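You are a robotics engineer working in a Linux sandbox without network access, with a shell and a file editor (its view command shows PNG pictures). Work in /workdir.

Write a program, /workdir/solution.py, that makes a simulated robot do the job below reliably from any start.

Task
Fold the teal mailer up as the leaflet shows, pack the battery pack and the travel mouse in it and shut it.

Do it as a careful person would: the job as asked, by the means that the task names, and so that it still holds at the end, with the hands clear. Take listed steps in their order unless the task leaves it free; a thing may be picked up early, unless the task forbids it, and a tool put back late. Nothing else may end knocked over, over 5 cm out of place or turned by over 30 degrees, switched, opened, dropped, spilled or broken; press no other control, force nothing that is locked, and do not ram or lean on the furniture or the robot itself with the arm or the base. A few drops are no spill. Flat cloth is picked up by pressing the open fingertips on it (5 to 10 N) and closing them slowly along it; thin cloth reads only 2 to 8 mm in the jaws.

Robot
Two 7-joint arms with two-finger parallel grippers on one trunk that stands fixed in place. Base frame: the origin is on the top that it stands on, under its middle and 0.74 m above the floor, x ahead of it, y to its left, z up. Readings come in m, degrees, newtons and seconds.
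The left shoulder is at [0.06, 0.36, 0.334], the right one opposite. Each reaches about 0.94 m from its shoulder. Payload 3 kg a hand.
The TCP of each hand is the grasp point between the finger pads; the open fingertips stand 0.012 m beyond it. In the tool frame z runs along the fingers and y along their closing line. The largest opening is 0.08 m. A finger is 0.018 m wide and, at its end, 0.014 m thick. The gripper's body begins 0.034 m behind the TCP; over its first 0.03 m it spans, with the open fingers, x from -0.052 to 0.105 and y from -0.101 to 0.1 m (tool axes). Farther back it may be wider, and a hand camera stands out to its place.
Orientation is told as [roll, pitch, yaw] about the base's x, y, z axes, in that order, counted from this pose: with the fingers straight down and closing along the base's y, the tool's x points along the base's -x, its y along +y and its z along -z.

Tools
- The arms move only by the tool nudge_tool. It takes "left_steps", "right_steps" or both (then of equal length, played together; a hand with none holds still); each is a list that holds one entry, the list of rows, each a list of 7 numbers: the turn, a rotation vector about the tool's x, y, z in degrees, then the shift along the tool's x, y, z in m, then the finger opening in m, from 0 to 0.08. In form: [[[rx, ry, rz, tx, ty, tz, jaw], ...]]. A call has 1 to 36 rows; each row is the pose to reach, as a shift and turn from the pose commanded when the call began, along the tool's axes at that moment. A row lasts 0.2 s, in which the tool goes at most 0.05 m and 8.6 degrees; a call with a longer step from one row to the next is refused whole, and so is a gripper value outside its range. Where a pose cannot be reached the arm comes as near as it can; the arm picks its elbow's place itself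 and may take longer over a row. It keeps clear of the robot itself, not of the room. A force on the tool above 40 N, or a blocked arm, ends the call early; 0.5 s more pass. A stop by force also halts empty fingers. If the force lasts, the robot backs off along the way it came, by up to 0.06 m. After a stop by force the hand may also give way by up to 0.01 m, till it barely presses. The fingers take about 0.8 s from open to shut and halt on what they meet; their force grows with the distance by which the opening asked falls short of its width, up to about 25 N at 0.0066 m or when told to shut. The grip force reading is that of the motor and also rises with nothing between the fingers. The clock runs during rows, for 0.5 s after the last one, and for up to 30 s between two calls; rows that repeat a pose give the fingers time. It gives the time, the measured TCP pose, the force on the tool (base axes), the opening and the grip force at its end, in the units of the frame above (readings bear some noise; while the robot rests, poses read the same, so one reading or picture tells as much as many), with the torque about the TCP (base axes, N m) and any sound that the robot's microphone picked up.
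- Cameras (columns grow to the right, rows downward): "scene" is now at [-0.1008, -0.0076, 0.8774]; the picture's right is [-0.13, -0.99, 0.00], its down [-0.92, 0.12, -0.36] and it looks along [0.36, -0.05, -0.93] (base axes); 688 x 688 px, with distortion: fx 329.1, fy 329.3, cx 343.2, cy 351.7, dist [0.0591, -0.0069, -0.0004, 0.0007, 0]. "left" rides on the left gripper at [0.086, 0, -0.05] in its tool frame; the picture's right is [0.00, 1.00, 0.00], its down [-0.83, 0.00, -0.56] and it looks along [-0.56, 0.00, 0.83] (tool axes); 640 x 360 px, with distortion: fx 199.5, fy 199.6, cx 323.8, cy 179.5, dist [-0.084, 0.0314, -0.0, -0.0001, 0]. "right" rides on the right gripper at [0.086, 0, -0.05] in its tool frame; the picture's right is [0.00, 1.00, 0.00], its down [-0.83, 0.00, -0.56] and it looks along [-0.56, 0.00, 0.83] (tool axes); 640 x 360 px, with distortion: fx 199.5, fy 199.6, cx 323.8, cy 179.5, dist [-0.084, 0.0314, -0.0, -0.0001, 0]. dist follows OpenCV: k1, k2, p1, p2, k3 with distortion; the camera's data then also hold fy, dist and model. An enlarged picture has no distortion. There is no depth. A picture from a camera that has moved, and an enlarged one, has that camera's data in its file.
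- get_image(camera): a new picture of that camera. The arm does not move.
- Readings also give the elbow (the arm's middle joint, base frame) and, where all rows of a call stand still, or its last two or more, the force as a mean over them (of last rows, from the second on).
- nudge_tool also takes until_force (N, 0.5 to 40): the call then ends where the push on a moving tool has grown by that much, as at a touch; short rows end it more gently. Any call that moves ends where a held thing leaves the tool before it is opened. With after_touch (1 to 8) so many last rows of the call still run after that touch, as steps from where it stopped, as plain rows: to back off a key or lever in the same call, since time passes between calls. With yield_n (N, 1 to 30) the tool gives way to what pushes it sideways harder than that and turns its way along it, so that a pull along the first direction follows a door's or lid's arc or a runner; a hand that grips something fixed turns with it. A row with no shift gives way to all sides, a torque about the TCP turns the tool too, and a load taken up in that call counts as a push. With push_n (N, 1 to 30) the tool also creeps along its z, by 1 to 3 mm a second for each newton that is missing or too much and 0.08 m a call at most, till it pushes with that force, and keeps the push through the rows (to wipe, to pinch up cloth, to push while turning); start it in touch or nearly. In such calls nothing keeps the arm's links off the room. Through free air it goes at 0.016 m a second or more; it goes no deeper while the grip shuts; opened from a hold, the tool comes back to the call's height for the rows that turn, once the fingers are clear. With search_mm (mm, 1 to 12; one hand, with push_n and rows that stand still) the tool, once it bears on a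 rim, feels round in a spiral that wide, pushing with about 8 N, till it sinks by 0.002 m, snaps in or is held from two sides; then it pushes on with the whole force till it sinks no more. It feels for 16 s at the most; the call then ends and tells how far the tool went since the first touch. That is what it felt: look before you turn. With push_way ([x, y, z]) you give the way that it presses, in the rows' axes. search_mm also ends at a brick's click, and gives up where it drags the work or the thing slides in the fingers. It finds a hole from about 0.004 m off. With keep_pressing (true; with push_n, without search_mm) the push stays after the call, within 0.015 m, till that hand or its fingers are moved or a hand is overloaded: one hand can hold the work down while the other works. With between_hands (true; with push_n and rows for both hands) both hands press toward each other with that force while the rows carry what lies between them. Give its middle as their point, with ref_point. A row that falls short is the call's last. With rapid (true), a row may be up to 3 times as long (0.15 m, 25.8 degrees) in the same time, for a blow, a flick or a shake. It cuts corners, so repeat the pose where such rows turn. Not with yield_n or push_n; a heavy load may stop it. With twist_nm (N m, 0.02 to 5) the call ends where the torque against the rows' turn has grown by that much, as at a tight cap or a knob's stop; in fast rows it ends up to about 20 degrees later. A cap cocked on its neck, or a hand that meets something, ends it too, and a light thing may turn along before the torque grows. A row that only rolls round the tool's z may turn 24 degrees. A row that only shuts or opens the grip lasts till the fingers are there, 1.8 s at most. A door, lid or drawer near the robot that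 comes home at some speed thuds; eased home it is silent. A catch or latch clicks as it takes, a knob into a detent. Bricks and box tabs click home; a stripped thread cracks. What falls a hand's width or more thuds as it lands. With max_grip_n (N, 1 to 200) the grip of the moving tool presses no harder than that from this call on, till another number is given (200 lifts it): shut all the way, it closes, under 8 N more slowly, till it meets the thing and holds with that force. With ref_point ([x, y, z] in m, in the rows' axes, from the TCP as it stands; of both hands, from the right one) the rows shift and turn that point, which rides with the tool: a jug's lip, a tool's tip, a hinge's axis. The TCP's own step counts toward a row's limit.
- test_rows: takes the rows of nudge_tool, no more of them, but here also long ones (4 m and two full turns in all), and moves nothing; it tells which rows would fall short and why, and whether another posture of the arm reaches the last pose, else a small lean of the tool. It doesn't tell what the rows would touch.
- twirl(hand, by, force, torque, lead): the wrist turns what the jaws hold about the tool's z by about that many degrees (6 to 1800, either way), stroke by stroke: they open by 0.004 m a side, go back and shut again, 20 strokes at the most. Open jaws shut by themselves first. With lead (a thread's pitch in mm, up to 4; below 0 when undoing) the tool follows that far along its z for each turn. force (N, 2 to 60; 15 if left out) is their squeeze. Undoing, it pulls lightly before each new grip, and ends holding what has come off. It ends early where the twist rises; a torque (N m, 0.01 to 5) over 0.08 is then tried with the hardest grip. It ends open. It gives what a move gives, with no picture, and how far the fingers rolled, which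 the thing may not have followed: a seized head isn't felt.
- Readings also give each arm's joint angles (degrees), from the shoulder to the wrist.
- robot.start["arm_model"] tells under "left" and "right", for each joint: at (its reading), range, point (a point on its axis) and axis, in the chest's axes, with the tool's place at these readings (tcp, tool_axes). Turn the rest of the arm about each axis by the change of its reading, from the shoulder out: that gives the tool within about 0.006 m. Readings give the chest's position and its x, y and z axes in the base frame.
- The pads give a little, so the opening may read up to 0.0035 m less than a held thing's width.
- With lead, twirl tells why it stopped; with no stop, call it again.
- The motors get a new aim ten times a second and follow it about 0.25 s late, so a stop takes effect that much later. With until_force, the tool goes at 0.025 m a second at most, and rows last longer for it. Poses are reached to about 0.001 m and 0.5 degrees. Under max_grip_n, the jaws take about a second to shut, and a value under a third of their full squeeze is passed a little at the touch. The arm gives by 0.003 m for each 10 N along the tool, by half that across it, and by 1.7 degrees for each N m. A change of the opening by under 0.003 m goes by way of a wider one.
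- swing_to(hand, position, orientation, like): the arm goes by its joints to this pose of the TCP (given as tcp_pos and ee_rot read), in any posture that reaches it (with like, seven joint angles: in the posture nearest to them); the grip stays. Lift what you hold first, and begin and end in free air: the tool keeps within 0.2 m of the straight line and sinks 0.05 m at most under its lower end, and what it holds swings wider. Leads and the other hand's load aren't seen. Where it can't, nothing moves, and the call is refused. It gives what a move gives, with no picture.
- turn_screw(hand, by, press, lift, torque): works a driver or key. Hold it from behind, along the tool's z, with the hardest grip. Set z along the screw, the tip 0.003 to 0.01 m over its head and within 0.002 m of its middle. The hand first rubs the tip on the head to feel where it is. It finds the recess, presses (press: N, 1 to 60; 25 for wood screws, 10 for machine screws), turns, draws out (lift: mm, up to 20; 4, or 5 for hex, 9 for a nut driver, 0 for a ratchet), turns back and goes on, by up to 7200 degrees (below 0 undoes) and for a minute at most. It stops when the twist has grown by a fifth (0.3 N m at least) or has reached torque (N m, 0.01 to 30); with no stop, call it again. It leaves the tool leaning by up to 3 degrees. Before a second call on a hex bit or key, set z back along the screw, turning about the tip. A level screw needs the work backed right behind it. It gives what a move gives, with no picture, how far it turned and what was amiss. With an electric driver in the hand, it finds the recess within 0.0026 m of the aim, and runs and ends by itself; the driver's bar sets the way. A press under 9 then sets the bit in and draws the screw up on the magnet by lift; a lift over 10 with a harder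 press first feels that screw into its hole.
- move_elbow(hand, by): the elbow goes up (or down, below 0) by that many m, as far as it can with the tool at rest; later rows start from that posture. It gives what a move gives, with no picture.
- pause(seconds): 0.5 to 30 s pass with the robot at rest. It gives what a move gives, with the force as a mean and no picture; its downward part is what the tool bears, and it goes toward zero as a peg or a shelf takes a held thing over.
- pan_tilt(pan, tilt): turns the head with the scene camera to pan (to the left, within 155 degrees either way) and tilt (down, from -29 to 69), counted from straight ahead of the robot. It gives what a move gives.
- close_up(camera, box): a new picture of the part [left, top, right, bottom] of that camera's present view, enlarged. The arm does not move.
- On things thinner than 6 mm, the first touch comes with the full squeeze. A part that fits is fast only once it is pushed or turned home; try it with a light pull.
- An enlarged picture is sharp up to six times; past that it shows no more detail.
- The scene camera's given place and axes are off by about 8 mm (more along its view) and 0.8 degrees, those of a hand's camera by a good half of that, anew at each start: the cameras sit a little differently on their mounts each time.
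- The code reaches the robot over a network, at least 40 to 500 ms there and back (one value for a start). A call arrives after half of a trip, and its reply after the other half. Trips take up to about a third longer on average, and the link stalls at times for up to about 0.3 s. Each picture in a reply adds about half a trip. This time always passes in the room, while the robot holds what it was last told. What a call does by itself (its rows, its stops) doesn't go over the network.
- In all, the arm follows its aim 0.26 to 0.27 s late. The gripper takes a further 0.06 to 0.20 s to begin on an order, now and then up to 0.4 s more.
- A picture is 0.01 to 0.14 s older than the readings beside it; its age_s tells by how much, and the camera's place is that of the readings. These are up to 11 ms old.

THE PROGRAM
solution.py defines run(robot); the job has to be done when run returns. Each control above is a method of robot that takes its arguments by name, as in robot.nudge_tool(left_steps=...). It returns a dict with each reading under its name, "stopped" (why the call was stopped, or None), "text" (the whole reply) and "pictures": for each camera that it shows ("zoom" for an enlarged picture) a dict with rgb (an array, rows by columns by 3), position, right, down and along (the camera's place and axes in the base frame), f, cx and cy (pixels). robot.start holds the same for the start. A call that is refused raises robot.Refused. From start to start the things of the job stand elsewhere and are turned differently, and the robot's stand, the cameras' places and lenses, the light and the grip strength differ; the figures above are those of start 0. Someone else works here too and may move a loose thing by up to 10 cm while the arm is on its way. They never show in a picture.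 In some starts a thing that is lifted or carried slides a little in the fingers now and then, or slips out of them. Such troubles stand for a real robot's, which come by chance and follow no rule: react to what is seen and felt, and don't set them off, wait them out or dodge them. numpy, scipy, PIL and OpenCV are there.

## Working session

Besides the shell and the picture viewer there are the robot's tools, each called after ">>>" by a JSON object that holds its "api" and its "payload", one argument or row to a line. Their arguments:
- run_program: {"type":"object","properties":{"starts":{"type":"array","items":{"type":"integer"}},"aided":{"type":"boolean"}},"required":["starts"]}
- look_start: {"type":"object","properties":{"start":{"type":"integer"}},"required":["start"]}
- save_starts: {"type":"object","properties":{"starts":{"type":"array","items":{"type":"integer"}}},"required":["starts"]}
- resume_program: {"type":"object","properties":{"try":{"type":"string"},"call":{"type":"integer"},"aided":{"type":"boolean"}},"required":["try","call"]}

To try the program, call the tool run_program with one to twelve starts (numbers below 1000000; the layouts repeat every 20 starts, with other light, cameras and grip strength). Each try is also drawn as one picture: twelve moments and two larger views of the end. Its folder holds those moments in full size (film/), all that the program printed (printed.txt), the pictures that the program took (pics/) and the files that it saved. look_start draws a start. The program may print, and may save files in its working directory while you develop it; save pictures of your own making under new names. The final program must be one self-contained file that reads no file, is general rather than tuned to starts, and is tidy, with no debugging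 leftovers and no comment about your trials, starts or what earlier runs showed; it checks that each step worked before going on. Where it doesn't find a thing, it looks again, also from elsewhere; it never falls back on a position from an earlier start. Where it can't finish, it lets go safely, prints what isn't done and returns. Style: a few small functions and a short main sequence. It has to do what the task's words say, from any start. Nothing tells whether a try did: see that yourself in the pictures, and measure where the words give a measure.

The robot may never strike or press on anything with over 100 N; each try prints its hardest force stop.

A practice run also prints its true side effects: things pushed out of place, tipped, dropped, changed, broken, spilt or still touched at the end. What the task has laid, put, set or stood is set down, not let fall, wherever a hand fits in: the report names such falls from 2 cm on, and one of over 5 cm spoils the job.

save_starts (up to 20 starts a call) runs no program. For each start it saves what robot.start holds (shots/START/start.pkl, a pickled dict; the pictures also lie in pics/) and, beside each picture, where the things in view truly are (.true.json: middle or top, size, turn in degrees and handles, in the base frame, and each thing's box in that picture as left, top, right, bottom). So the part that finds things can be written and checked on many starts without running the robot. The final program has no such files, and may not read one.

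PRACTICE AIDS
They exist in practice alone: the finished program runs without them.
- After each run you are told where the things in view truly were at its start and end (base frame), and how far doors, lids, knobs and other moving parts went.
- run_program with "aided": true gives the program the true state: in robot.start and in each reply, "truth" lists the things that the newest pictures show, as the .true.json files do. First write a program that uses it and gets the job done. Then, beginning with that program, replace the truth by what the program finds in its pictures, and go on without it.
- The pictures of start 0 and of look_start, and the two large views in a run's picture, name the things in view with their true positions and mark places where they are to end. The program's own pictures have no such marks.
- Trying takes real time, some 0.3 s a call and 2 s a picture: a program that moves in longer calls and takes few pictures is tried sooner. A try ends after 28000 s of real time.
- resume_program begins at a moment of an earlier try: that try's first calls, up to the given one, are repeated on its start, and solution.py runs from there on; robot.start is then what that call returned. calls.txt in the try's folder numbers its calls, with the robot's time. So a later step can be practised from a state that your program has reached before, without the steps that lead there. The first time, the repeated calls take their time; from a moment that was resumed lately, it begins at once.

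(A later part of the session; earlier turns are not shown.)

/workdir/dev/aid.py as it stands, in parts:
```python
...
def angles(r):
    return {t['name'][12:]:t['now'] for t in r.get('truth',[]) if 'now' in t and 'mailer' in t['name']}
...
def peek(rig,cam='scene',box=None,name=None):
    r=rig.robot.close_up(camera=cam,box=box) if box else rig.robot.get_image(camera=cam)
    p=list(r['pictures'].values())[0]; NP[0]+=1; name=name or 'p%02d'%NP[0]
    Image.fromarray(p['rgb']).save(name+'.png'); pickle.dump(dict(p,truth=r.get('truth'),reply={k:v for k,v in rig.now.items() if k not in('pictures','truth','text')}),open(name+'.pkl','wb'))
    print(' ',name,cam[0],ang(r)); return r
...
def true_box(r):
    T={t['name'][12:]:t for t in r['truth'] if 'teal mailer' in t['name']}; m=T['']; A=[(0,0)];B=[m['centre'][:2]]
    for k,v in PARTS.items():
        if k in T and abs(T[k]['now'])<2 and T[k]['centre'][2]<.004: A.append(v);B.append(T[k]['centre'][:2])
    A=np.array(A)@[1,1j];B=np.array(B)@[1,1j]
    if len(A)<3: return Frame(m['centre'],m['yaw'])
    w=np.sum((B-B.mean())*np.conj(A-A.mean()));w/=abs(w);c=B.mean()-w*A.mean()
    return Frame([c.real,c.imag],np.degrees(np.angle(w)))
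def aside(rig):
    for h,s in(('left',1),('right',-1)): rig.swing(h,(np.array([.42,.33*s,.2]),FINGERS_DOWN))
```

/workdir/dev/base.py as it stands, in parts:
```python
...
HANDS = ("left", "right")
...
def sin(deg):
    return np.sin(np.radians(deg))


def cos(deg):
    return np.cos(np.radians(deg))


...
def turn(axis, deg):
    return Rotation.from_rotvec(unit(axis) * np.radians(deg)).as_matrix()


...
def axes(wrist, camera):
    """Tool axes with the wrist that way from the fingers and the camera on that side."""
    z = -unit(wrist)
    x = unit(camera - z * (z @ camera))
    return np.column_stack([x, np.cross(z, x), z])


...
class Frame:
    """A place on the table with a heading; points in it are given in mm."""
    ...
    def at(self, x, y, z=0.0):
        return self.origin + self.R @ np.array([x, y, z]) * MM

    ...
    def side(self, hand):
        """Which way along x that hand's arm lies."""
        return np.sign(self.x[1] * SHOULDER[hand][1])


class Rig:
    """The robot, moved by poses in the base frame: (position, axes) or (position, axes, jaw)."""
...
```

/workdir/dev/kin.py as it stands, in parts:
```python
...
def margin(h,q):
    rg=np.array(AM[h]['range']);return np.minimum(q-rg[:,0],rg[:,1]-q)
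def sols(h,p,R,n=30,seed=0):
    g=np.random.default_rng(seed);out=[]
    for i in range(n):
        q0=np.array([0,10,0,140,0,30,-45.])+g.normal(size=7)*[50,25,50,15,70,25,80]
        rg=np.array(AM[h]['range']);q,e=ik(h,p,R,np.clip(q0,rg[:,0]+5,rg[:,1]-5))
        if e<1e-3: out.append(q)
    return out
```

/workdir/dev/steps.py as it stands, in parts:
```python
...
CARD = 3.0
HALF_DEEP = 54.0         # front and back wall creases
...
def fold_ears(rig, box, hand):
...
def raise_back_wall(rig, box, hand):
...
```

```bash
cd /workdir; ls; cat dev/base.py
```

```text
__pycache__
dev
pics
runs
shots
show_true.py
solution.py
start0
import cv2
import numpy as np
from scipy.spatial.transform import Rotation

X, Y, Z = np.eye(3)
MM = 0.001
HANDS = ("left", "right")
SHOULDER = {"left": np.array([0.06, 0.36, 0.334]), "right": np.array([0.06, -0.36, 0.334])}
FINGERS_DOWN = np.diag([-1.0, 1.0, -1.0])
TIP = 12.3 * MM          # fingertips beyond the TCP
HALF_WIDE = 9 * MM       # half a finger's width
FINGER = 14 * MM         # a finger's thickness
WIDE_OPEN = 0.08


class Trouble(Exception):
    """A step did not work out."""


def sin(deg):
    return np.sin(np.radians(deg))


def cos(deg):
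    return np.cos(np.radians(deg))


def unit(v):
    return np.asarray(v, float) / np.linalg.norm(v)


def turn(axis, deg):
    return Rotation.from_rotvec(unit(axis) * np.radians(deg)).as_matrix()


def heading(v):
    return np.degrees(np.arctan2(v[1], v[0]))


def wrap(deg, middle=0.0):
    return (deg - middle + 180) % 360 - 180 + middle


def other(hand):
    return "left" if hand == "right" else "right"


def axes(wrist, camera):
    """Tool axes with the wrist that way from the fingers and the camera on that side."""
    z = -unit(wrist)
    x = unit(camera - z * (z @ camera))
    return np.column_stack([x, np.cross(z, x), z])


def leaning(R, *leans):
    """Tool axes R tipped, in turn, towards each level direction by its angle."""
    for way, deg in leans:
        R = turn(np.cross(Z, way), deg) @ R
    return R


def placed(point, R, spot=(0, 0, TIP)):
    """The tool pose that puts a spot of the hand (tool axes) at a point."""
    return point - R @ np.asarray(spot, float), R


def standing(point, R, jaw=0.0):
    """The tool pose with the fingertips over a point and their lowest corner at its height."""
    rise = abs(R[2, 0]) * HALF_WIDE + abs(R[2, 1]) * (jaw / 2 + FINGER)
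    return placed(point + Z * rise, R)


def shifted(pose, by):
    return (pose[0] + by, *pose[1:])


class Frame:
    """A place on the table with a heading; points in it are given in mm."""

    def __init__(self, origin, yaw):
        self.origin = np.array([origin[0], origin[1], 0.0])
        self.yaw = yaw
        self.R = turn(Z, yaw)
        self.x, self.y = self.R[:, 0], self.R[:, 1]

    def at(self, x, y, z=0.0):
        return self.origin + self.R @ np.array([x, y, z]) * MM

    def local(self, point):
        return (point - self.origin) @ self.R / MM

    def side(self, hand):
        """Which way along x that hand's arm lies."""
        return np.sign(self.x[1] * SHOULDER[hand][1])


class Rig:
    """The robot, moved by poses in the base frame: (position, axes) or (position, axes, jaw)."""

    def __init__(self, robot):
        self.robot = robot
        self.now = robot.start
        self.aim = {}
        self.jaw = {h: float(np.clip(self.gap(h), 0, WIDE_OPEN)) for h in HANDS}
        self.settle(*HANDS)

    def pose(self, hand):
        R = Rotation.from_euler("xyz", self.now[hand + "_ee_rot"], degrees=True).as_matrix()
        return np.array(self.now[hand + "_tcp_pos"]), R @ FINGERS_DOWN

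    def force(self, hand):
        return np.array(self.now[hand + "_contact_force"])

    def gap(self, hand):
        return self.now[hand + "_finger_gap"]

    def settle(self, *hands):
        for hand in hands:
            self.aim[hand] = self.pose(hand)

    def rows(self, hand, way, step, spin):
        (p, R), jaw, rows = self.aim[hand], self.jaw[hand], []
        for pose in way:
            q, Q = pose[:2]
            jaw = pose[2] if len(pose) > 2 else jaw
            twist = Rotation.from_matrix(R.T @ Q).as_rotvec()
            need = max(np.linalg.norm(q - p) / step, np.degrees(np.linalg.norm(twist)) / spin)
            count = max(1, int(np.ceil(need - 1e-6)))
            for part in np.arange(1, count + 1) / count:
                rows.append((p + (q - p) * part, R @ Rotation.from_rotvec(twist * part).as_matrix(), jaw))
            p, R = q, Q
        return rows

    def move(self, ways, step=0.03, spin=8.0, push_way=None, **options):
        """Lead each hand through its poses; tells whether they got through without a stop."""
        paths = {hand: self.rows(hand, way, step, spin) for hand, way in ways.items()}
        length = max(map(len, paths.values()))
        for first in range(0, length, 36):
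            call, ends = dict(options), {}
            for hand, path in paths.items():
                p, R = self.aim[hand]
                part = [path[min(i, len(path) - 1)] for i in range(first, min(first + 36, length))]
                call[hand + "_steps"] = [[[*Rotation.from_matrix(R.T @ Q).as_rotvec(degrees=True).tolist(),
                                           *(R.T @ (q - p)).tolist(), float(jaw)] for q, Q, jaw in part]]
                ends[hand] = part[-1]
                if push_way is not None:
                    call["push_way"] = (R.T @ push_way).tolist()
            self.now = self.robot.nudge_tool(**call)
            for hand, (q, Q, jaw) in ends.items():
                self.aim[hand], self.jaw[hand] = (q, Q), jaw
            if self.now["stopped"]:
                self.settle(*HANDS)
                return False
            if "push_n" in options:
                self.settle(*ways)
        return True

    def go(self, hand, *way, **options):
        return self.move({hand: way}, **options)

    def grip(self, hand, jaw, **options):
        return self.go(hand, (*self.aim[hand], jaw), **options)

    def push(self, hand, way, newtons, seconds=1.4, **options):
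        return self.go(hand, *[self.aim[hand]] * round(seconds / 0.2), push_way=way, push_n=newtons, **options)

    def wait(self, seconds):
        self.now = self.robot.pause(seconds=seconds)

    def swing(self, hand, pose, like=None):
        p, R = pose[:2]
        rpy = Rotation.from_matrix(R @ FINGERS_DOWN).as_euler("xyz", degrees=True)
        if like is None:
            bearing = heading(p - SHOULDER[hand])
            mirror = np.sign(SHOULDER[hand][1])
            like = [-mirror * bearing, 20, 0, 150, 0, 20, wrap(mirror * (heading(-R[:, 0]) - bearing), -45)]
        self.now = self.robot.swing_to(hand=hand, position=p.tolist(), orientation=rpy.tolist(),
                                       like=[float(q) for q in like])
        self.settle(hand)
        if self.now["stopped"]:
            self.settle(*HANDS)
```

```bash
cd /workdir; cat dev/steps.py; cat dev/aid.py; cat dev/r.py; cat dev/kin.py; cat dev/t1.py
```

```text
# The mailer's measures in mm: x along its length, y towards the lid, from the middle of its floor.
CARD = 3.0
HALF_DEEP = 54.0         # front and back wall creases
WALL = 58.3              # height of the front wall
EAR_CREASE, EAR = 87.5, 50.3
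SIDE_CREASE, OUTER, WALL_TOP, INNER, TAB = 90.7, 59.3, 6.5, 57.8, 3.0
TOE = (-HALF_WIDE, 0, TIP)   # the edge of the shut fingertips that faces away from the camera
HOVER = 0.10


def bring(rig, poses, jaws=None):
    """Take hands from wherever they are to just above their poses."""
    for hand, pose in poses.items():
        rig.swing(hand, shifted(pose, Z * HOVER))
    rig.move({hand: [(*shifted(pose, Z * 0.02)[:2], pose[2]), shifted(pose, Z * 0.004)] for hand, pose in poses.items()},
             step=0.016)


def withdraw(rig, *hands, height=0.16):
    rig.move({h: [shifted(rig.pose(h), Z * 0.02), shifted(rig.pose(h), Z * max(0.02, height - rig.pose(h)[0][2]))]
              for h in hands})


def hold_down(rig, hand, newtons=25):
    rig.push(hand, -Z, 8, 1.0)
    rig.push(hand, -Z, newtons, 1.2, keep_pressing=True)


def on_flap(crease, out, angle, reach):
    """The point of a flap's outer face that far from its crease, with the flap raised by that angle."""
    along, outward = out * cos(angle) + Z * sin(angle), out * sin(angle) - Z * cos(angle)
    return crease + (Z * CARD / 2 + along * reach + outward * CARD / 2) * MM


def fold_flat_flap(rig, hand, crease, out, length, aside, angle, push, lean):
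    """Lift a flap that lies on the table by its edge and fold it over to that angle."""
    upright = axes(Z, out)

    def toe(at, reach):
        R = leaning(upright, (aside, np.interp(at, [4, 9, 40, 90], [0, 16, 16, 8])),
                    (out, np.interp(at, [8, 20, 90, 140], [0, 12, 12, lean])))
        return placed(on_flap(crease, out, at, reach), R, TOE)

    rig.go(hand, shifted(toe(0, length + 6), Z * 0.3 * MM), toe(0, length + 2), step=0.0012)
    rig.push(hand, -out, push)
    crease = crease + out * ((rig.pose(hand)[0] - toe(0, length)[0]) @ out)
    trace('push', rig, hand)
    slip = rig.aim[hand][0] - toe(0, length)[0]
    rig.go(hand, *[shifted(toe(at, length), slip) for at in (2, 4, 5, 6, 7, 8, 9, 11, 13, 15, 17, 20, 23, 26, 29, 32, 35)],
           push_way=-out, push_n=push)
    trace('lifted', rig, hand)
    rig.go(hand, *[toe(at, np.interp(at, [40, 60, 90], [length - 1, length - 2, length - 11]))
                   for at in np.linspace(40, angle, 18)])
    trace('folded', rig, hand)
    return [toe(at, length - 11) for at in np.linspace(angle, 60, 8)]


def fold_front_wall(rig, box):
    worker, holder = "left", "right"
    s = box.side(worker)
    crease = box.at(28 * s, -HALF_DEEP)
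    rest = standing(box.at(36 * s, 28, CARD), leaning(axes(Z, box.y), (-s * box.x, 8), (box.y, 12)))
    start = placed(on_flap(crease, -box.y, 0, WALL + 6), axes(Z, -box.y), TOE)
    bring(rig, {holder: (*rest, 0.0), worker: (*start, 0.0)})
    hold_down(rig, holder)
    back = fold_flat_flap(rig, worker, crease, -box.y, WALL, s * box.x, 150, 10, 25)
    peek(rig, worker)
    rig.wait(25)
    trace('held', rig, worker)
    rig.go(worker, *back)
    withdraw(rig, worker, holder)


def carry(rig, box, goal):
    """Take the mailer by its front wall and slide it round to the goal."""
    hand = "right"

    def grasp(frame, lift=0.0):
        return frame.at(-25, -HALF_DEEP - 2, 42) + Z * lift, axes(Z, -frame.x)

    rig.swing(hand, grasp(box, HOVER))
    rig.go(hand, (*grasp(box, 0.05), 0.04), grasp(box), step=0.016)
    rig.grip(hand, 0.0)
    trace('grip', rig, hand)
    pivot = np.array([0.36, 0.0, 0.0])
    spin = (goal.yaw - box.yaw) % 360
    way = [grasp(box, 0.012)] + [grasp(Frame(pivot, box.yaw + a), 0.012) for a in np.linspace(0, spin, 30)]
    rig.go(hand, *way, grasp(goal, 0.012), step=0.015)
    rig.go(hand, grasp(goal), step=0.004)
    trace('down', rig, hand)
    rig.grip(hand, 0.03)
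    withdraw(rig, hand)


def fold_front_ear(rig, box, hand):
    """Sweep the standing ear round with the fingertips low down, so that the wall doesn't tip."""
    s = box.side(hand)

    def toe(at, z=15):
        along, outward = s * box.x * cos(at) + box.y * sin(at), s * box.x * sin(at) - box.y * cos(at)
        R = leaning(axes(Z, outward), (outward, 12))
        point = box.at(s * EAR_CREASE, -HALF_DEEP - 1.5, z + 2) + (along * 34 + outward * CARD / 2) * MM
        return (*placed(point, R, TOE), 0.0)

    before = -box.y * 0.018
    rig.swing(hand, shifted(toe(0, 120), before))
    rig.go(hand, shifted(toe(0, 40), before), step=0.016)
    rig.go(hand, shifted(toe(0), before), *[toe(at) for at in np.linspace(0, 165, 29)], step=0.008)
    trace('peg', rig, hand)
    peek(rig, hand)
    rig.go(hand, *[toe(at) for at in np.linspace(155, 75, 11)], toe(75, 90))


def fold_ears(rig, box, hand):
    holder, s = other(hand), box.side(hand)
    rest = placed(box.at(-142 * s, 24, CARD), axes(Z, box.y))
    bring(rig, {holder: (*rest, WIDE_OPEN)})
    hold_down(rig, holder)
    trace('hold', rig, holder)
    fold_front_ear(rig, box, hand)
    crease = box.at(EAR_CREASE * s, 79)
    start = placed(on_flap(crease, s * box.x, 0, EAR + 6), axes(Z, s * box.x), TOE)
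    rig.go(hand, (*shifted(start, Z * 0.09), 0.0), shifted(start, Z * 0.02))
    rig.go(hand, shifted(start, Z * 0.004), step=0.008)
    back = fold_flat_flap(rig, hand, crease, s * box.x, EAR, box.y, 162, 7, 12)
    peek(rig, hand)
    rig.go(hand, *back)
    withdraw(rig, hand, holder)


def tuck_grip(box, hand, angle, back=0.0):
    """The hand on the tuck's corner, from the side, with the back wall and lid raised by that angle."""
    s = box.side(hand)
    wrist = s * box.x * cos(25) + box.y * sin(25)
    crease, up = box.at(0, HALF_DEEP, CARD / 2), turn(box.x, angle)
    return crease + up @ (box.at(58 * s, 247, CARD / 2) + wrist * back - crease), up @ axes(wrist, box.y)


def raise_back_wall(rig, box, hand):
    holder = other(hand)
    s = box.side(holder)
    rest = standing(box.at(125 * s, -5, CARD), leaning(axes(Z, -box.y), (s * box.x, 15)))
    rig.swing(hand, shifted(tuck_grip(box, hand, 0, 0.06), Z * 0.2), like=TUCK_LIKE)
    rig.go(hand, (*tuck_grip(box, hand, 0, 0.06), 0.05))
    rig.go(hand, tuck_grip(box, hand, 0), step=0.008)
    rig.grip(hand, 0.0)
    trace('tuck', rig, hand)
    bring(rig, {holder: (*rest, 0.0)})
    hold_down(rig, holder, 20)
    rig.go(hand, *[tuck_grip(box, hand, at) for at in np.linspace(3, 90, 30)])
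    trace('raised', rig, hand)
    rig.push(hand, -Z, 8, keep_pressing=True)
    trace('pressed', rig, hand)
    withdraw(rig, holder, height=0.06)


def roll_side_wall(rig, box, hand):
    s = box.side(hand)
    out, upright, y = s * box.x, axes(Z, -box.y), -4
    crease, length = box.at(s * SIDE_CREASE, y), OUTER + WALL_TOP + INNER
    inward = -np.sign(upright[:, 1] @ out)

    def inner_finger(point, R, jaw, across=FINGER):
        return (*placed(point, R, (0, inward * (jaw / 2 + across), TIP)), jaw)

    def rising(at):
        R = leaning(upright, (-box.y, np.interp(at, [2, 5, 30, 60], [0, 14, 14, 0])), (out, np.interp(at, [4, 12], [0, 15])))
        point = on_flap(crease, out, at, length - np.interp(at, [30, 50, 90], [0, 2, 10]))
        return inner_finger(point, R, 0.0)

    def rolling(at):
        top = box.at(s * np.interp(at, [0, 90], [SIDE_CREASE, SIDE_CREASE - WALL_TOP]), y, OUTER)
        point = on_flap(top, out, 90 + at, np.interp(at, [0, 90, 130], [54, 50, 42]))
        if at <= 90:
            R = leaning(upright, (out, np.interp(at, [20, 70], [15, 0])))
            return inner_finger(point, R, np.interp(at, [40, 90], [0, 0.06]), np.interp(at, [70, 90], [FINGER, 5 * MM]))
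        outer_pad = np.interp(at, [90, 105, 120, 135], [104, 98, 94, 92])
        return inner_finger(point, upright, (outer_pad - s * box.local(point)[0]) * MM, 0)

    start = shifted(rising(0), out * 0.007)
    rig.go(hand, shifted(start, Z * 0.04), shifted(start, Z * 0.02))
    rig.go(hand, shifted(start, Z * 0.004), step=0.008)
    rig.go(hand, shifted(start, Z * 0.3 * MM), shifted(start, -out * 0.004), step=0.0012)
    rig.push(hand, -out, 4)
    trace('push', rig, hand)
    slip = rig.aim[hand][0] - rising(0)[0]
    rig.go(hand, *[shifted(rising(at), slip) for at in (1, 2, 3, 4, 5, 6, 8, 10, 12, 15, 18, 21, 24, 27, 30)], push_way=-out, push_n=4)
    trace('lifted', rig, hand); peek(rig, hand)
    rig.go(hand, *[rising(at) for at in np.linspace(35, 90, 12)])
    trace('up', rig, hand); peek(rig, hand)
    rig.go(hand, *[rolling(at) for at in np.linspace(5, 90, 18)])
    trace('over', rig, hand); peek(rig, hand)
    rig.go(hand, *[rolling(at) for at in np.linspace(95, 150, 12)])
    trace('150', rig, hand); peek(rig, hand)
    rig.go(hand, *[rolling(at) for at in np.linspace(155, 180, 6)])
    trace('180', rig, hand); peek(rig, hand)
    rig.grip(hand, 0.0)
    trace('squeeze', rig, hand); peek(rig, hand)
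    rig.grip(hand, 0.03)
    trace('open', rig, hand); peek(rig, hand)

TUCK_LIKE = None

# ---------------------------------------------------------------- dev overlay
import pickle
from PIL import Image
np.set_printoptions(precision=4,suppress=True,linewidth=200)
def trace(tag,rig,h):
    l=rig.now; d=(np.array(l[h+'_tcp_pos'])-rig.aim[h][0])*1000
    print(f"{tag} t={l['time_s']:.0f} {h[0]} p{l[h+'_tcp_pos']} d{d.round(1)} F{l[h+'_contact_force']} g{l[h+'_finger_gap']} q{np.round(l[h+'_joint angles']).astype(int)}")
_mv=Rig.move
def _move(self,ways,*a,**k):
    ok=_mv(self,ways,*a,**k)
    if not ok and 'as much as was asked' not in self.now['stopped']: print('STOP',self.now['time_s'],self.now['stopped'][:150])
    extra=[s for s in self.now['text'].split('\n') if s and 'joints allow' not in s and (': ' not in s[:32] or s.startswith(('note','sound')))]
    if extra: print('TXT',self.now['time_s'],' | '.join(extra)[:260])
    return ok
Rig.move=_move
_sw=Rig.swing
def _swing(self,hand,*a,**k):
    _sw(self,hand,*a,**k)
    if self.now['stopped']: print('SWINGSTOP',self.now['time_s'],hand,self.now['stopped'][:120])
Rig.swing=_swing
def angles(r):
    return {t['name'][12:]:t['now'] for t in r.get('truth',[]) if 'now' in t and 'mailer' in t['name']}
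def short(k): return ''.join(w[0] for w in k.split()).upper() if ' ' in k else k
def ang(r):
    m=[t for t in r.get('truth',[]) if t['name']=='teal mailer']
    return ' '.join(f"{short(k)}={v:.0f}" for k,v in sorted(angles(r).items()) if abs(v)>1.5)+(f"  @{m[0]['centre']} {m[0]['yaw']} tilt{m[0]['tilt']}" if m else '')
NP=[0]
def peek(rig,cam='scene',box=None,name=None):
    r=rig.robot.close_up(camera=cam,box=box) if box else rig.robot.get_image(camera=cam)
    p=list(r['pictures'].values())[0]; NP[0]+=1; name=name or 'p%02d'%NP[0]
    Image.fromarray(p['rgb']).save(name+'.png'); pickle.dump(dict(p,truth=r.get('truth'),reply={k:v for k,v in rig.now.items() if k not in('pictures','truth','text')}),open(name+'.pkl','wb'))
    print(' ',name,cam[0],ang(r)); return r
PARTS={'left inner wall':(-.1854,0),'right inner wall':(.1854,0),'left outer wall':(-.1203,0),'right outer wall':(.1203,0),'back wall':(0,.0835)}
def true_box(r):
    T={t['name'][12:]:t for t in r['truth'] if 'teal mailer' in t['name']}; m=T['']; A=[(0,0)];B=[m['centre'][:2]]
    for k,v in PARTS.items():
        if k in T and abs(T[k]['now'])<2 and T[k]['centre'][2]<.004: A.append(v);B.append(T[k]['centre'][:2])
    A=np.array(A)@[1,1j];B=np.array(B)@[1,1j]
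    if len(A)<3: return Frame(m['centre'],m['yaw'])
    w=np.sum((B-B.mean())*np.conj(A-A.mean()));w/=abs(w);c=B.mean()-w*A.mean()
    return Frame([c.real,c.imag],np.degrees(np.angle(w)))
def aside(rig):
    for h,s in(('left',1),('right',-1)): rig.swing(h,(np.array([.42,.33*s,.2]),FINGERS_DOWN))
def run(robot):
    rig=Rig(robot); box=true_box(peek(rig))
    for h in HANDS:
        fold_ears(rig,box,h)
        aside(rig); r=peek(rig); box=true_box(r)
        if angles(r).get(h+' front ear',90)<70: return
import numpy as np,pickle
from scipy.spatial.transform import Rotation as Rot
AM=pickle.load(open('/workdir/shots/5/start.pkl','rb'))['arm_model']
CH=np.array([0,0,.334])
def rv(v):
    a=np.linalg.norm(v)
    if a<1e-12: return np.eye(3)
    k=v/a;K=np.array([[0,-k[2],k[1]],[k[2],0,-k[0]],[-k[1],k[0],0]]);return np.eye(3)+np.sin(a)*K+(1-np.cos(a))*K@K
def fk(h,q):
    m=AM[h];R=np.eye(3);t=np.zeros(3);P=[];A=[]
    for i in range(7):
        p=np.array(m['point'][i]);a=np.array(m['axis'][i]);a=a/np.linalg.norm(a)
        P.append(R@p+t+CH);A.append(R@a)
        Ri=rv(a*np.radians(q[i]-m['at'][i]));t=R@(p-Ri@p)+t;R=R@Ri
    return R@m['tcp']+t+CH,R@np.array(m['tool_axes']).T,np.array(P),np.array(A)
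def ik(h,p,R,q0,it=60,pull=0.,home=None):
    rg=np.array(AM[h]['range']);lo,hi=rg[:,0]+1,rg[:,1]-1;q=np.array(q0,float)
    for k in range(it):
        x,Q,P,A=fk(h,q);e=np.r_[p-x,.3*Rot.from_matrix(R@Q.T).as_rotvec()]
        if np.linalg.norm(e)<2e-4 and (not pull or k>8): break
        J=np.vstack([np.cross(A,x-P).T,.3*A.T]);n=np.linalg.norm(e);e=e*min(1,.08/n)
        w=np.ones(7)
        for _ in range(3):
            Jw=J*w;G=Jw.T@np.linalg.inv(Jw@Jw.T+1e-5*np.eye(6));d=w*(G@e)
            if pull: z=np.radians(home-q)*pull*w;d+=z-w*(G@(J@z))
            qn=q+np.degrees(d);bad=((qn<lo)|(qn>hi))&(w>0)
            if not bad.any():break
            w[bad]=0
        q=np.clip(qn,lo,hi)
    x,Q,P,A=fk(h,q)
    return q,np.linalg.norm(p-x)+.3*np.linalg.norm(Rot.from_matrix(R@Q.T).as_rotvec())
def margin(h,q):
    rg=np.array(AM[h]['range']);return np.minimum(q-rg[:,0],rg[:,1]-q)
def sols(h,p,R,n=30,seed=0):
    g=np.random.default_rng(seed);out=[]
    for i in range(n):
        q0=np.array([0,10,0,140,0,30,-45.])+g.normal(size=7)*[50,25,50,15,70,25,80]
        rg=np.array(AM[h]['range']);q,e=ik(h,p,R,np.clip(q0,rg[:,0]+5,rg[:,1]-5))
        if e<1e-3: out.append(q)
    return out
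import sys; sys.path.insert(0,'dev'); from kin import *
exec(open('dev/base.py').read()+open('dev/steps.py').read())
np.set_printoptions(precision=2,suppress=True,linewidth=200)
box=Frame([.33,0],-90);h='left'
S=sols(h,*shifted(tuck_grip(box,h,0,.06),Z*.2),n=25)
for q in S[:14]:
    q0=q.copy();m=99;ok=True;zs=9
    for pose in [shifted(tuck_grip(box,h,0,.06),Z*z) for z in(.1,0)]+[tuck_grip(box,h,a) for a in range(0,91,10)]:
        q,e=ik(h,*pose,q); m=min(m,margin(h,q).min()); ok&=e<1e-3
    print(q0.round(),q.round(),ok,round(m),fk(h,q)[2][3],fk(h,q)[2][5])
```

```bash
cd /workdir; ls runs | tail -5; ls runs/027*; python -c "
import pickle,numpy as np
np.set_printoptions(precision=3,suppress=True)
AM=pickle.load(open('shots/5/start.pkl','rb'))['arm_model']
for k,v in AM['left'].items(): print(k,np.array(v).tolist())
"; cat dev/mont.py dev/pr.sh dev/mk.sh
```

```text
023_start0
024_start0
025_start0
026_start0
027_start0
calls.txt
film
film.png
p01.pkl
p01.png
p02.pkl
p02.png
p03.pkl
p03.png
p04.pkl
p04.png
p05.pkl
p05.png
p06.pkl
p06.png
p07.pkl
p07.png
pics
printed.txt
solution.py
at [9.8, 15.12, 4.32, 107.32, -1.33, 57.61, 14.67]
range [[-164.0, 164.0], [-99.0, 99.0], [-164.0, 164.0], [6.0, 174.0], [-164.0, 164.0], [-33.0, 179.0], [-209.0, 119.0]]
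point [[0.06, 0.36, 0.0], [0.06, 0.36, 0.0], [0.1412, 0.346, 0.3051], [0.2184, 0.3263, 0.2836], [0.5753, 0.2348, 0.1476], [0.5753, 0.2348, 0.1476], [0.6604, 0.2125, 0.0406]]
axis [[0.0, 0.0, -1.0], [0.1702, 0.9854, 0.0], [-0.257, 0.0444, -0.9654], [0.2414, 0.9702, -0.0196], [-0.8169, 0.2141, 0.5356], [0.2535, 0.9673, 0.0], [0.0, 0.0, 1.0]]
slides [False, False, False, False, False, False, False]
tcp [0.6605, 0.2125, -0.0594]
tool_axes [[-1.0, 0.0002, 0.0], [0.0002, 1.0, 0.0], [0.0, 0.0, -1.0]]
import sys,glob,os
from PIL import Image,ImageDraw
# mont.py cols width names... (names relative to newest run unless they hold a slash)
cols,w=int(sys.argv[1]),int(sys.argv[2]); d=os.environ.get('D') or sorted(glob.glob('/workdir/runs/*'),key=lambda s:int(os.path.basename(s).split('_')[0]))[-1]
fs=[]
for n in sys.argv[3:]: fs+=sorted(glob.glob(n if n.startswith(('/','runs')) else f'{d}/{n}'+('' if n.endswith('.png') else '.png')))
ims=[Image.open(f).convert('RGB') for f in fs]; ims=[i.resize((w,int(i.height*w/i.width)),Image.LANCZOS) for i in ims]
rows=[ims[i:i+cols] for i in range(0,len(ims),cols)]
W=Image.new('RGB',(w*cols,sum(max(i.height for i in r) for r in rows))); y=0;k=0
for r in rows:
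    for j,i in enumerate(r):
        ImageDraw.Draw(i).text((4,2),os.path.basename(fs[k]),fill=(255,255,0)); k+=1; W.paste(i,(j*w,y))
    y+=max(i.height for i in r)
W.save('/workdir/pics/m.png')
d=$(ls -d /workdir/runs/* | sort -V | tail -1); cat $d/printed.txt
cd /workdir; cat dev/base.py dev/steps.py dev/aid.py dev/r.py > solution.py; python -m py_compile solution.py
```

View /workdir/start0/pics/000_scene.png

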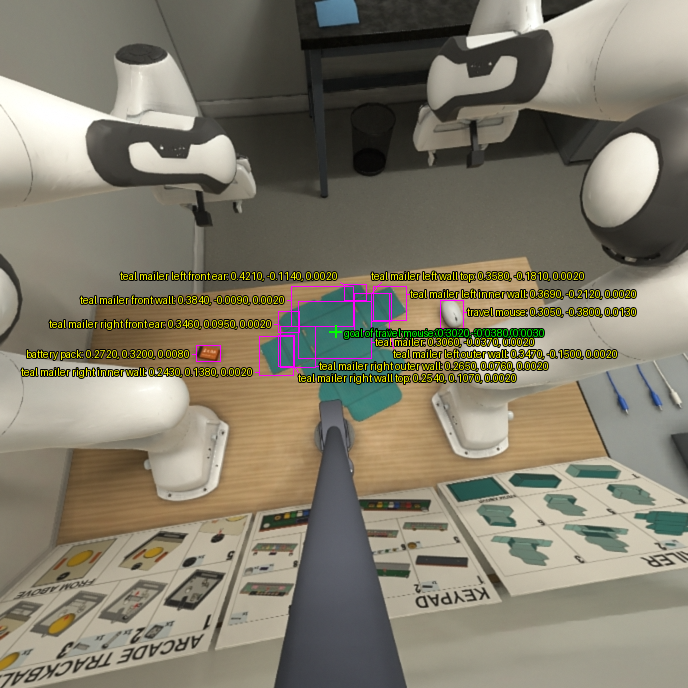

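```bash
cd /workdir; cat > dev/t1.py <<'E'
import sys; sys.path.insert(0,'dev'); from kin import *
exec(open('dev/base.py').read()+open('dev/steps.py').read())
np.set_printoptions(precision=2,suppress=True,linewidth=200)
box=Frame([.33,0],-90);h='left'
def tg(a,w,c,back=0):
    s=box.side(h); wrist=s*box.x*cos(w)+box.y*sin(w); cam=c*(box.y*cos(w)-s*box.x*sin(w))
    crease, up = box.at(0, HALF_DEEP, CARD / 2), turn(box.x, a)
    return crease + up @ (box.at(58*s,247,1.5)+wrist*back-crease), up@axes(wrist,cam)
for c in (1,-1):
  for w in (0,20,40,60,90):
    S=sols(h,*tg(90,w,c),n=12); res=[]
    for q in S:
        q0=q.copy();m=99;ok=True
        for pose in [tg(a,w,c) for a in range(90,-1,-10)]+[tg(0,w,c,.06)]:
            q,e=ik(h,*pose,q); m=min(m,margin(h,q).min()); ok&=e<1e-3
        if ok: res.append((m,q.round(),q0.round(),fk(h,q)[2][3]))
    res.sort(key=lambda r:-r[0]); print(c,w,len(S),len(res))
    for r in res[:2]: print('   ',round(r[0]),*r[1:])
E
python dev/t1.py
```

```text
1 0 9 8
    13 [-14.  60.  19. 107.  82.  76. 106.] [-18.  13.  34. 154. 104.  79.  13.] [0.37 0.41 0.42]
    12 [ 11.  58.  -8. 107.  99.  94. 106.] [ 23.  11.  -6. 155. 107.  86.  14.] [0.37 0.31 0.43]
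1 20 11 7
    4 [ 19.  69. -19.  86.  90. 109. 115.] [ 47.  -1. -22. 156. 104.  61.  26.] [0.37 0.28 0.37]
    4 [ 16.  68. -16.  86.  88. 107. 115.] [ 42.  -1. -17. 156. 104.  61.  26.] [0.38 0.29 0.38]
1 40 12 0
1 60 11 0
1 90 9 0
-1 0 9 8
    20 [-29.  67.  34. 108.  69.  63. -71.] [ -54.   32.   69.  154.   95.   59. -170.] [0.36 0.47 0.4 ]
    20 [-22.  63.  27. 107.  76.  69. -73.] [ -35.   17.   51.  154.  102.   74. -168.] [0.37 0.44 0.41]
-1 20 11 8
    18 [ 29.  73. -32.  86. 102. 118. -64.] [  75.   -2.  -49.  156.  104.   60. -154.] [0.36 0.24 0.36]
    18 [-10.  68.  16.  87.  63.  87. -61.] [  -8.   -1.   33.  156.  104.   62. -154.] [0.38 0.39 0.38]
-1 40 9 5
    13 [ 17.  86. -24.  52.  86. 123. -54.] [  71.   -8.  -36.  154.   91.   35. -136.] [0.38 0.3  0.28]
    12 [-11.  87.  30.  55.  36. 102. -44.] [ -21.  -12.   56.  154.   96.   48. -135.] [0.38 0.38 0.28]
-1 60 8 0
-1 90 5 0
```

```bash
cd /workdir; python - <<'E'
s=open('dev/steps.py').read()
s=s.replace("wrist = s * box.x * cos(25) + box.y * sin(25)","wrist = s * box.x * cos(10) + box.y * sin(10)").replace("box.at(58 * s, 247, CARD / 2)","box.at(56 * s, 250, CARD / 2)")
s=s.replace("\nTUCK_LIKE = None\n","").replace("HOVER = 0.10\n","HOVER = 0.10\nTUCK_LIKE = [10, 50, -10, 100, 95, 100, 105]\n")
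open('dev/steps.py','w').write(s)
E
cat > dev/r.py <<'E'
def run(robot):
    rig=Rig(robot); box=true_box(peek(rig))
    for h in HANDS:
        fold_ears(rig,box,h)
        aside(rig); r=peek(rig); box=true_box(r)
        if angles(r).get(h+' front ear',90)<70: return
    raise_back_wall(rig,box,'left')
    peek(rig); peek(rig,'left')
E
sh dev/mk.sh
```

```text
(no output)
```

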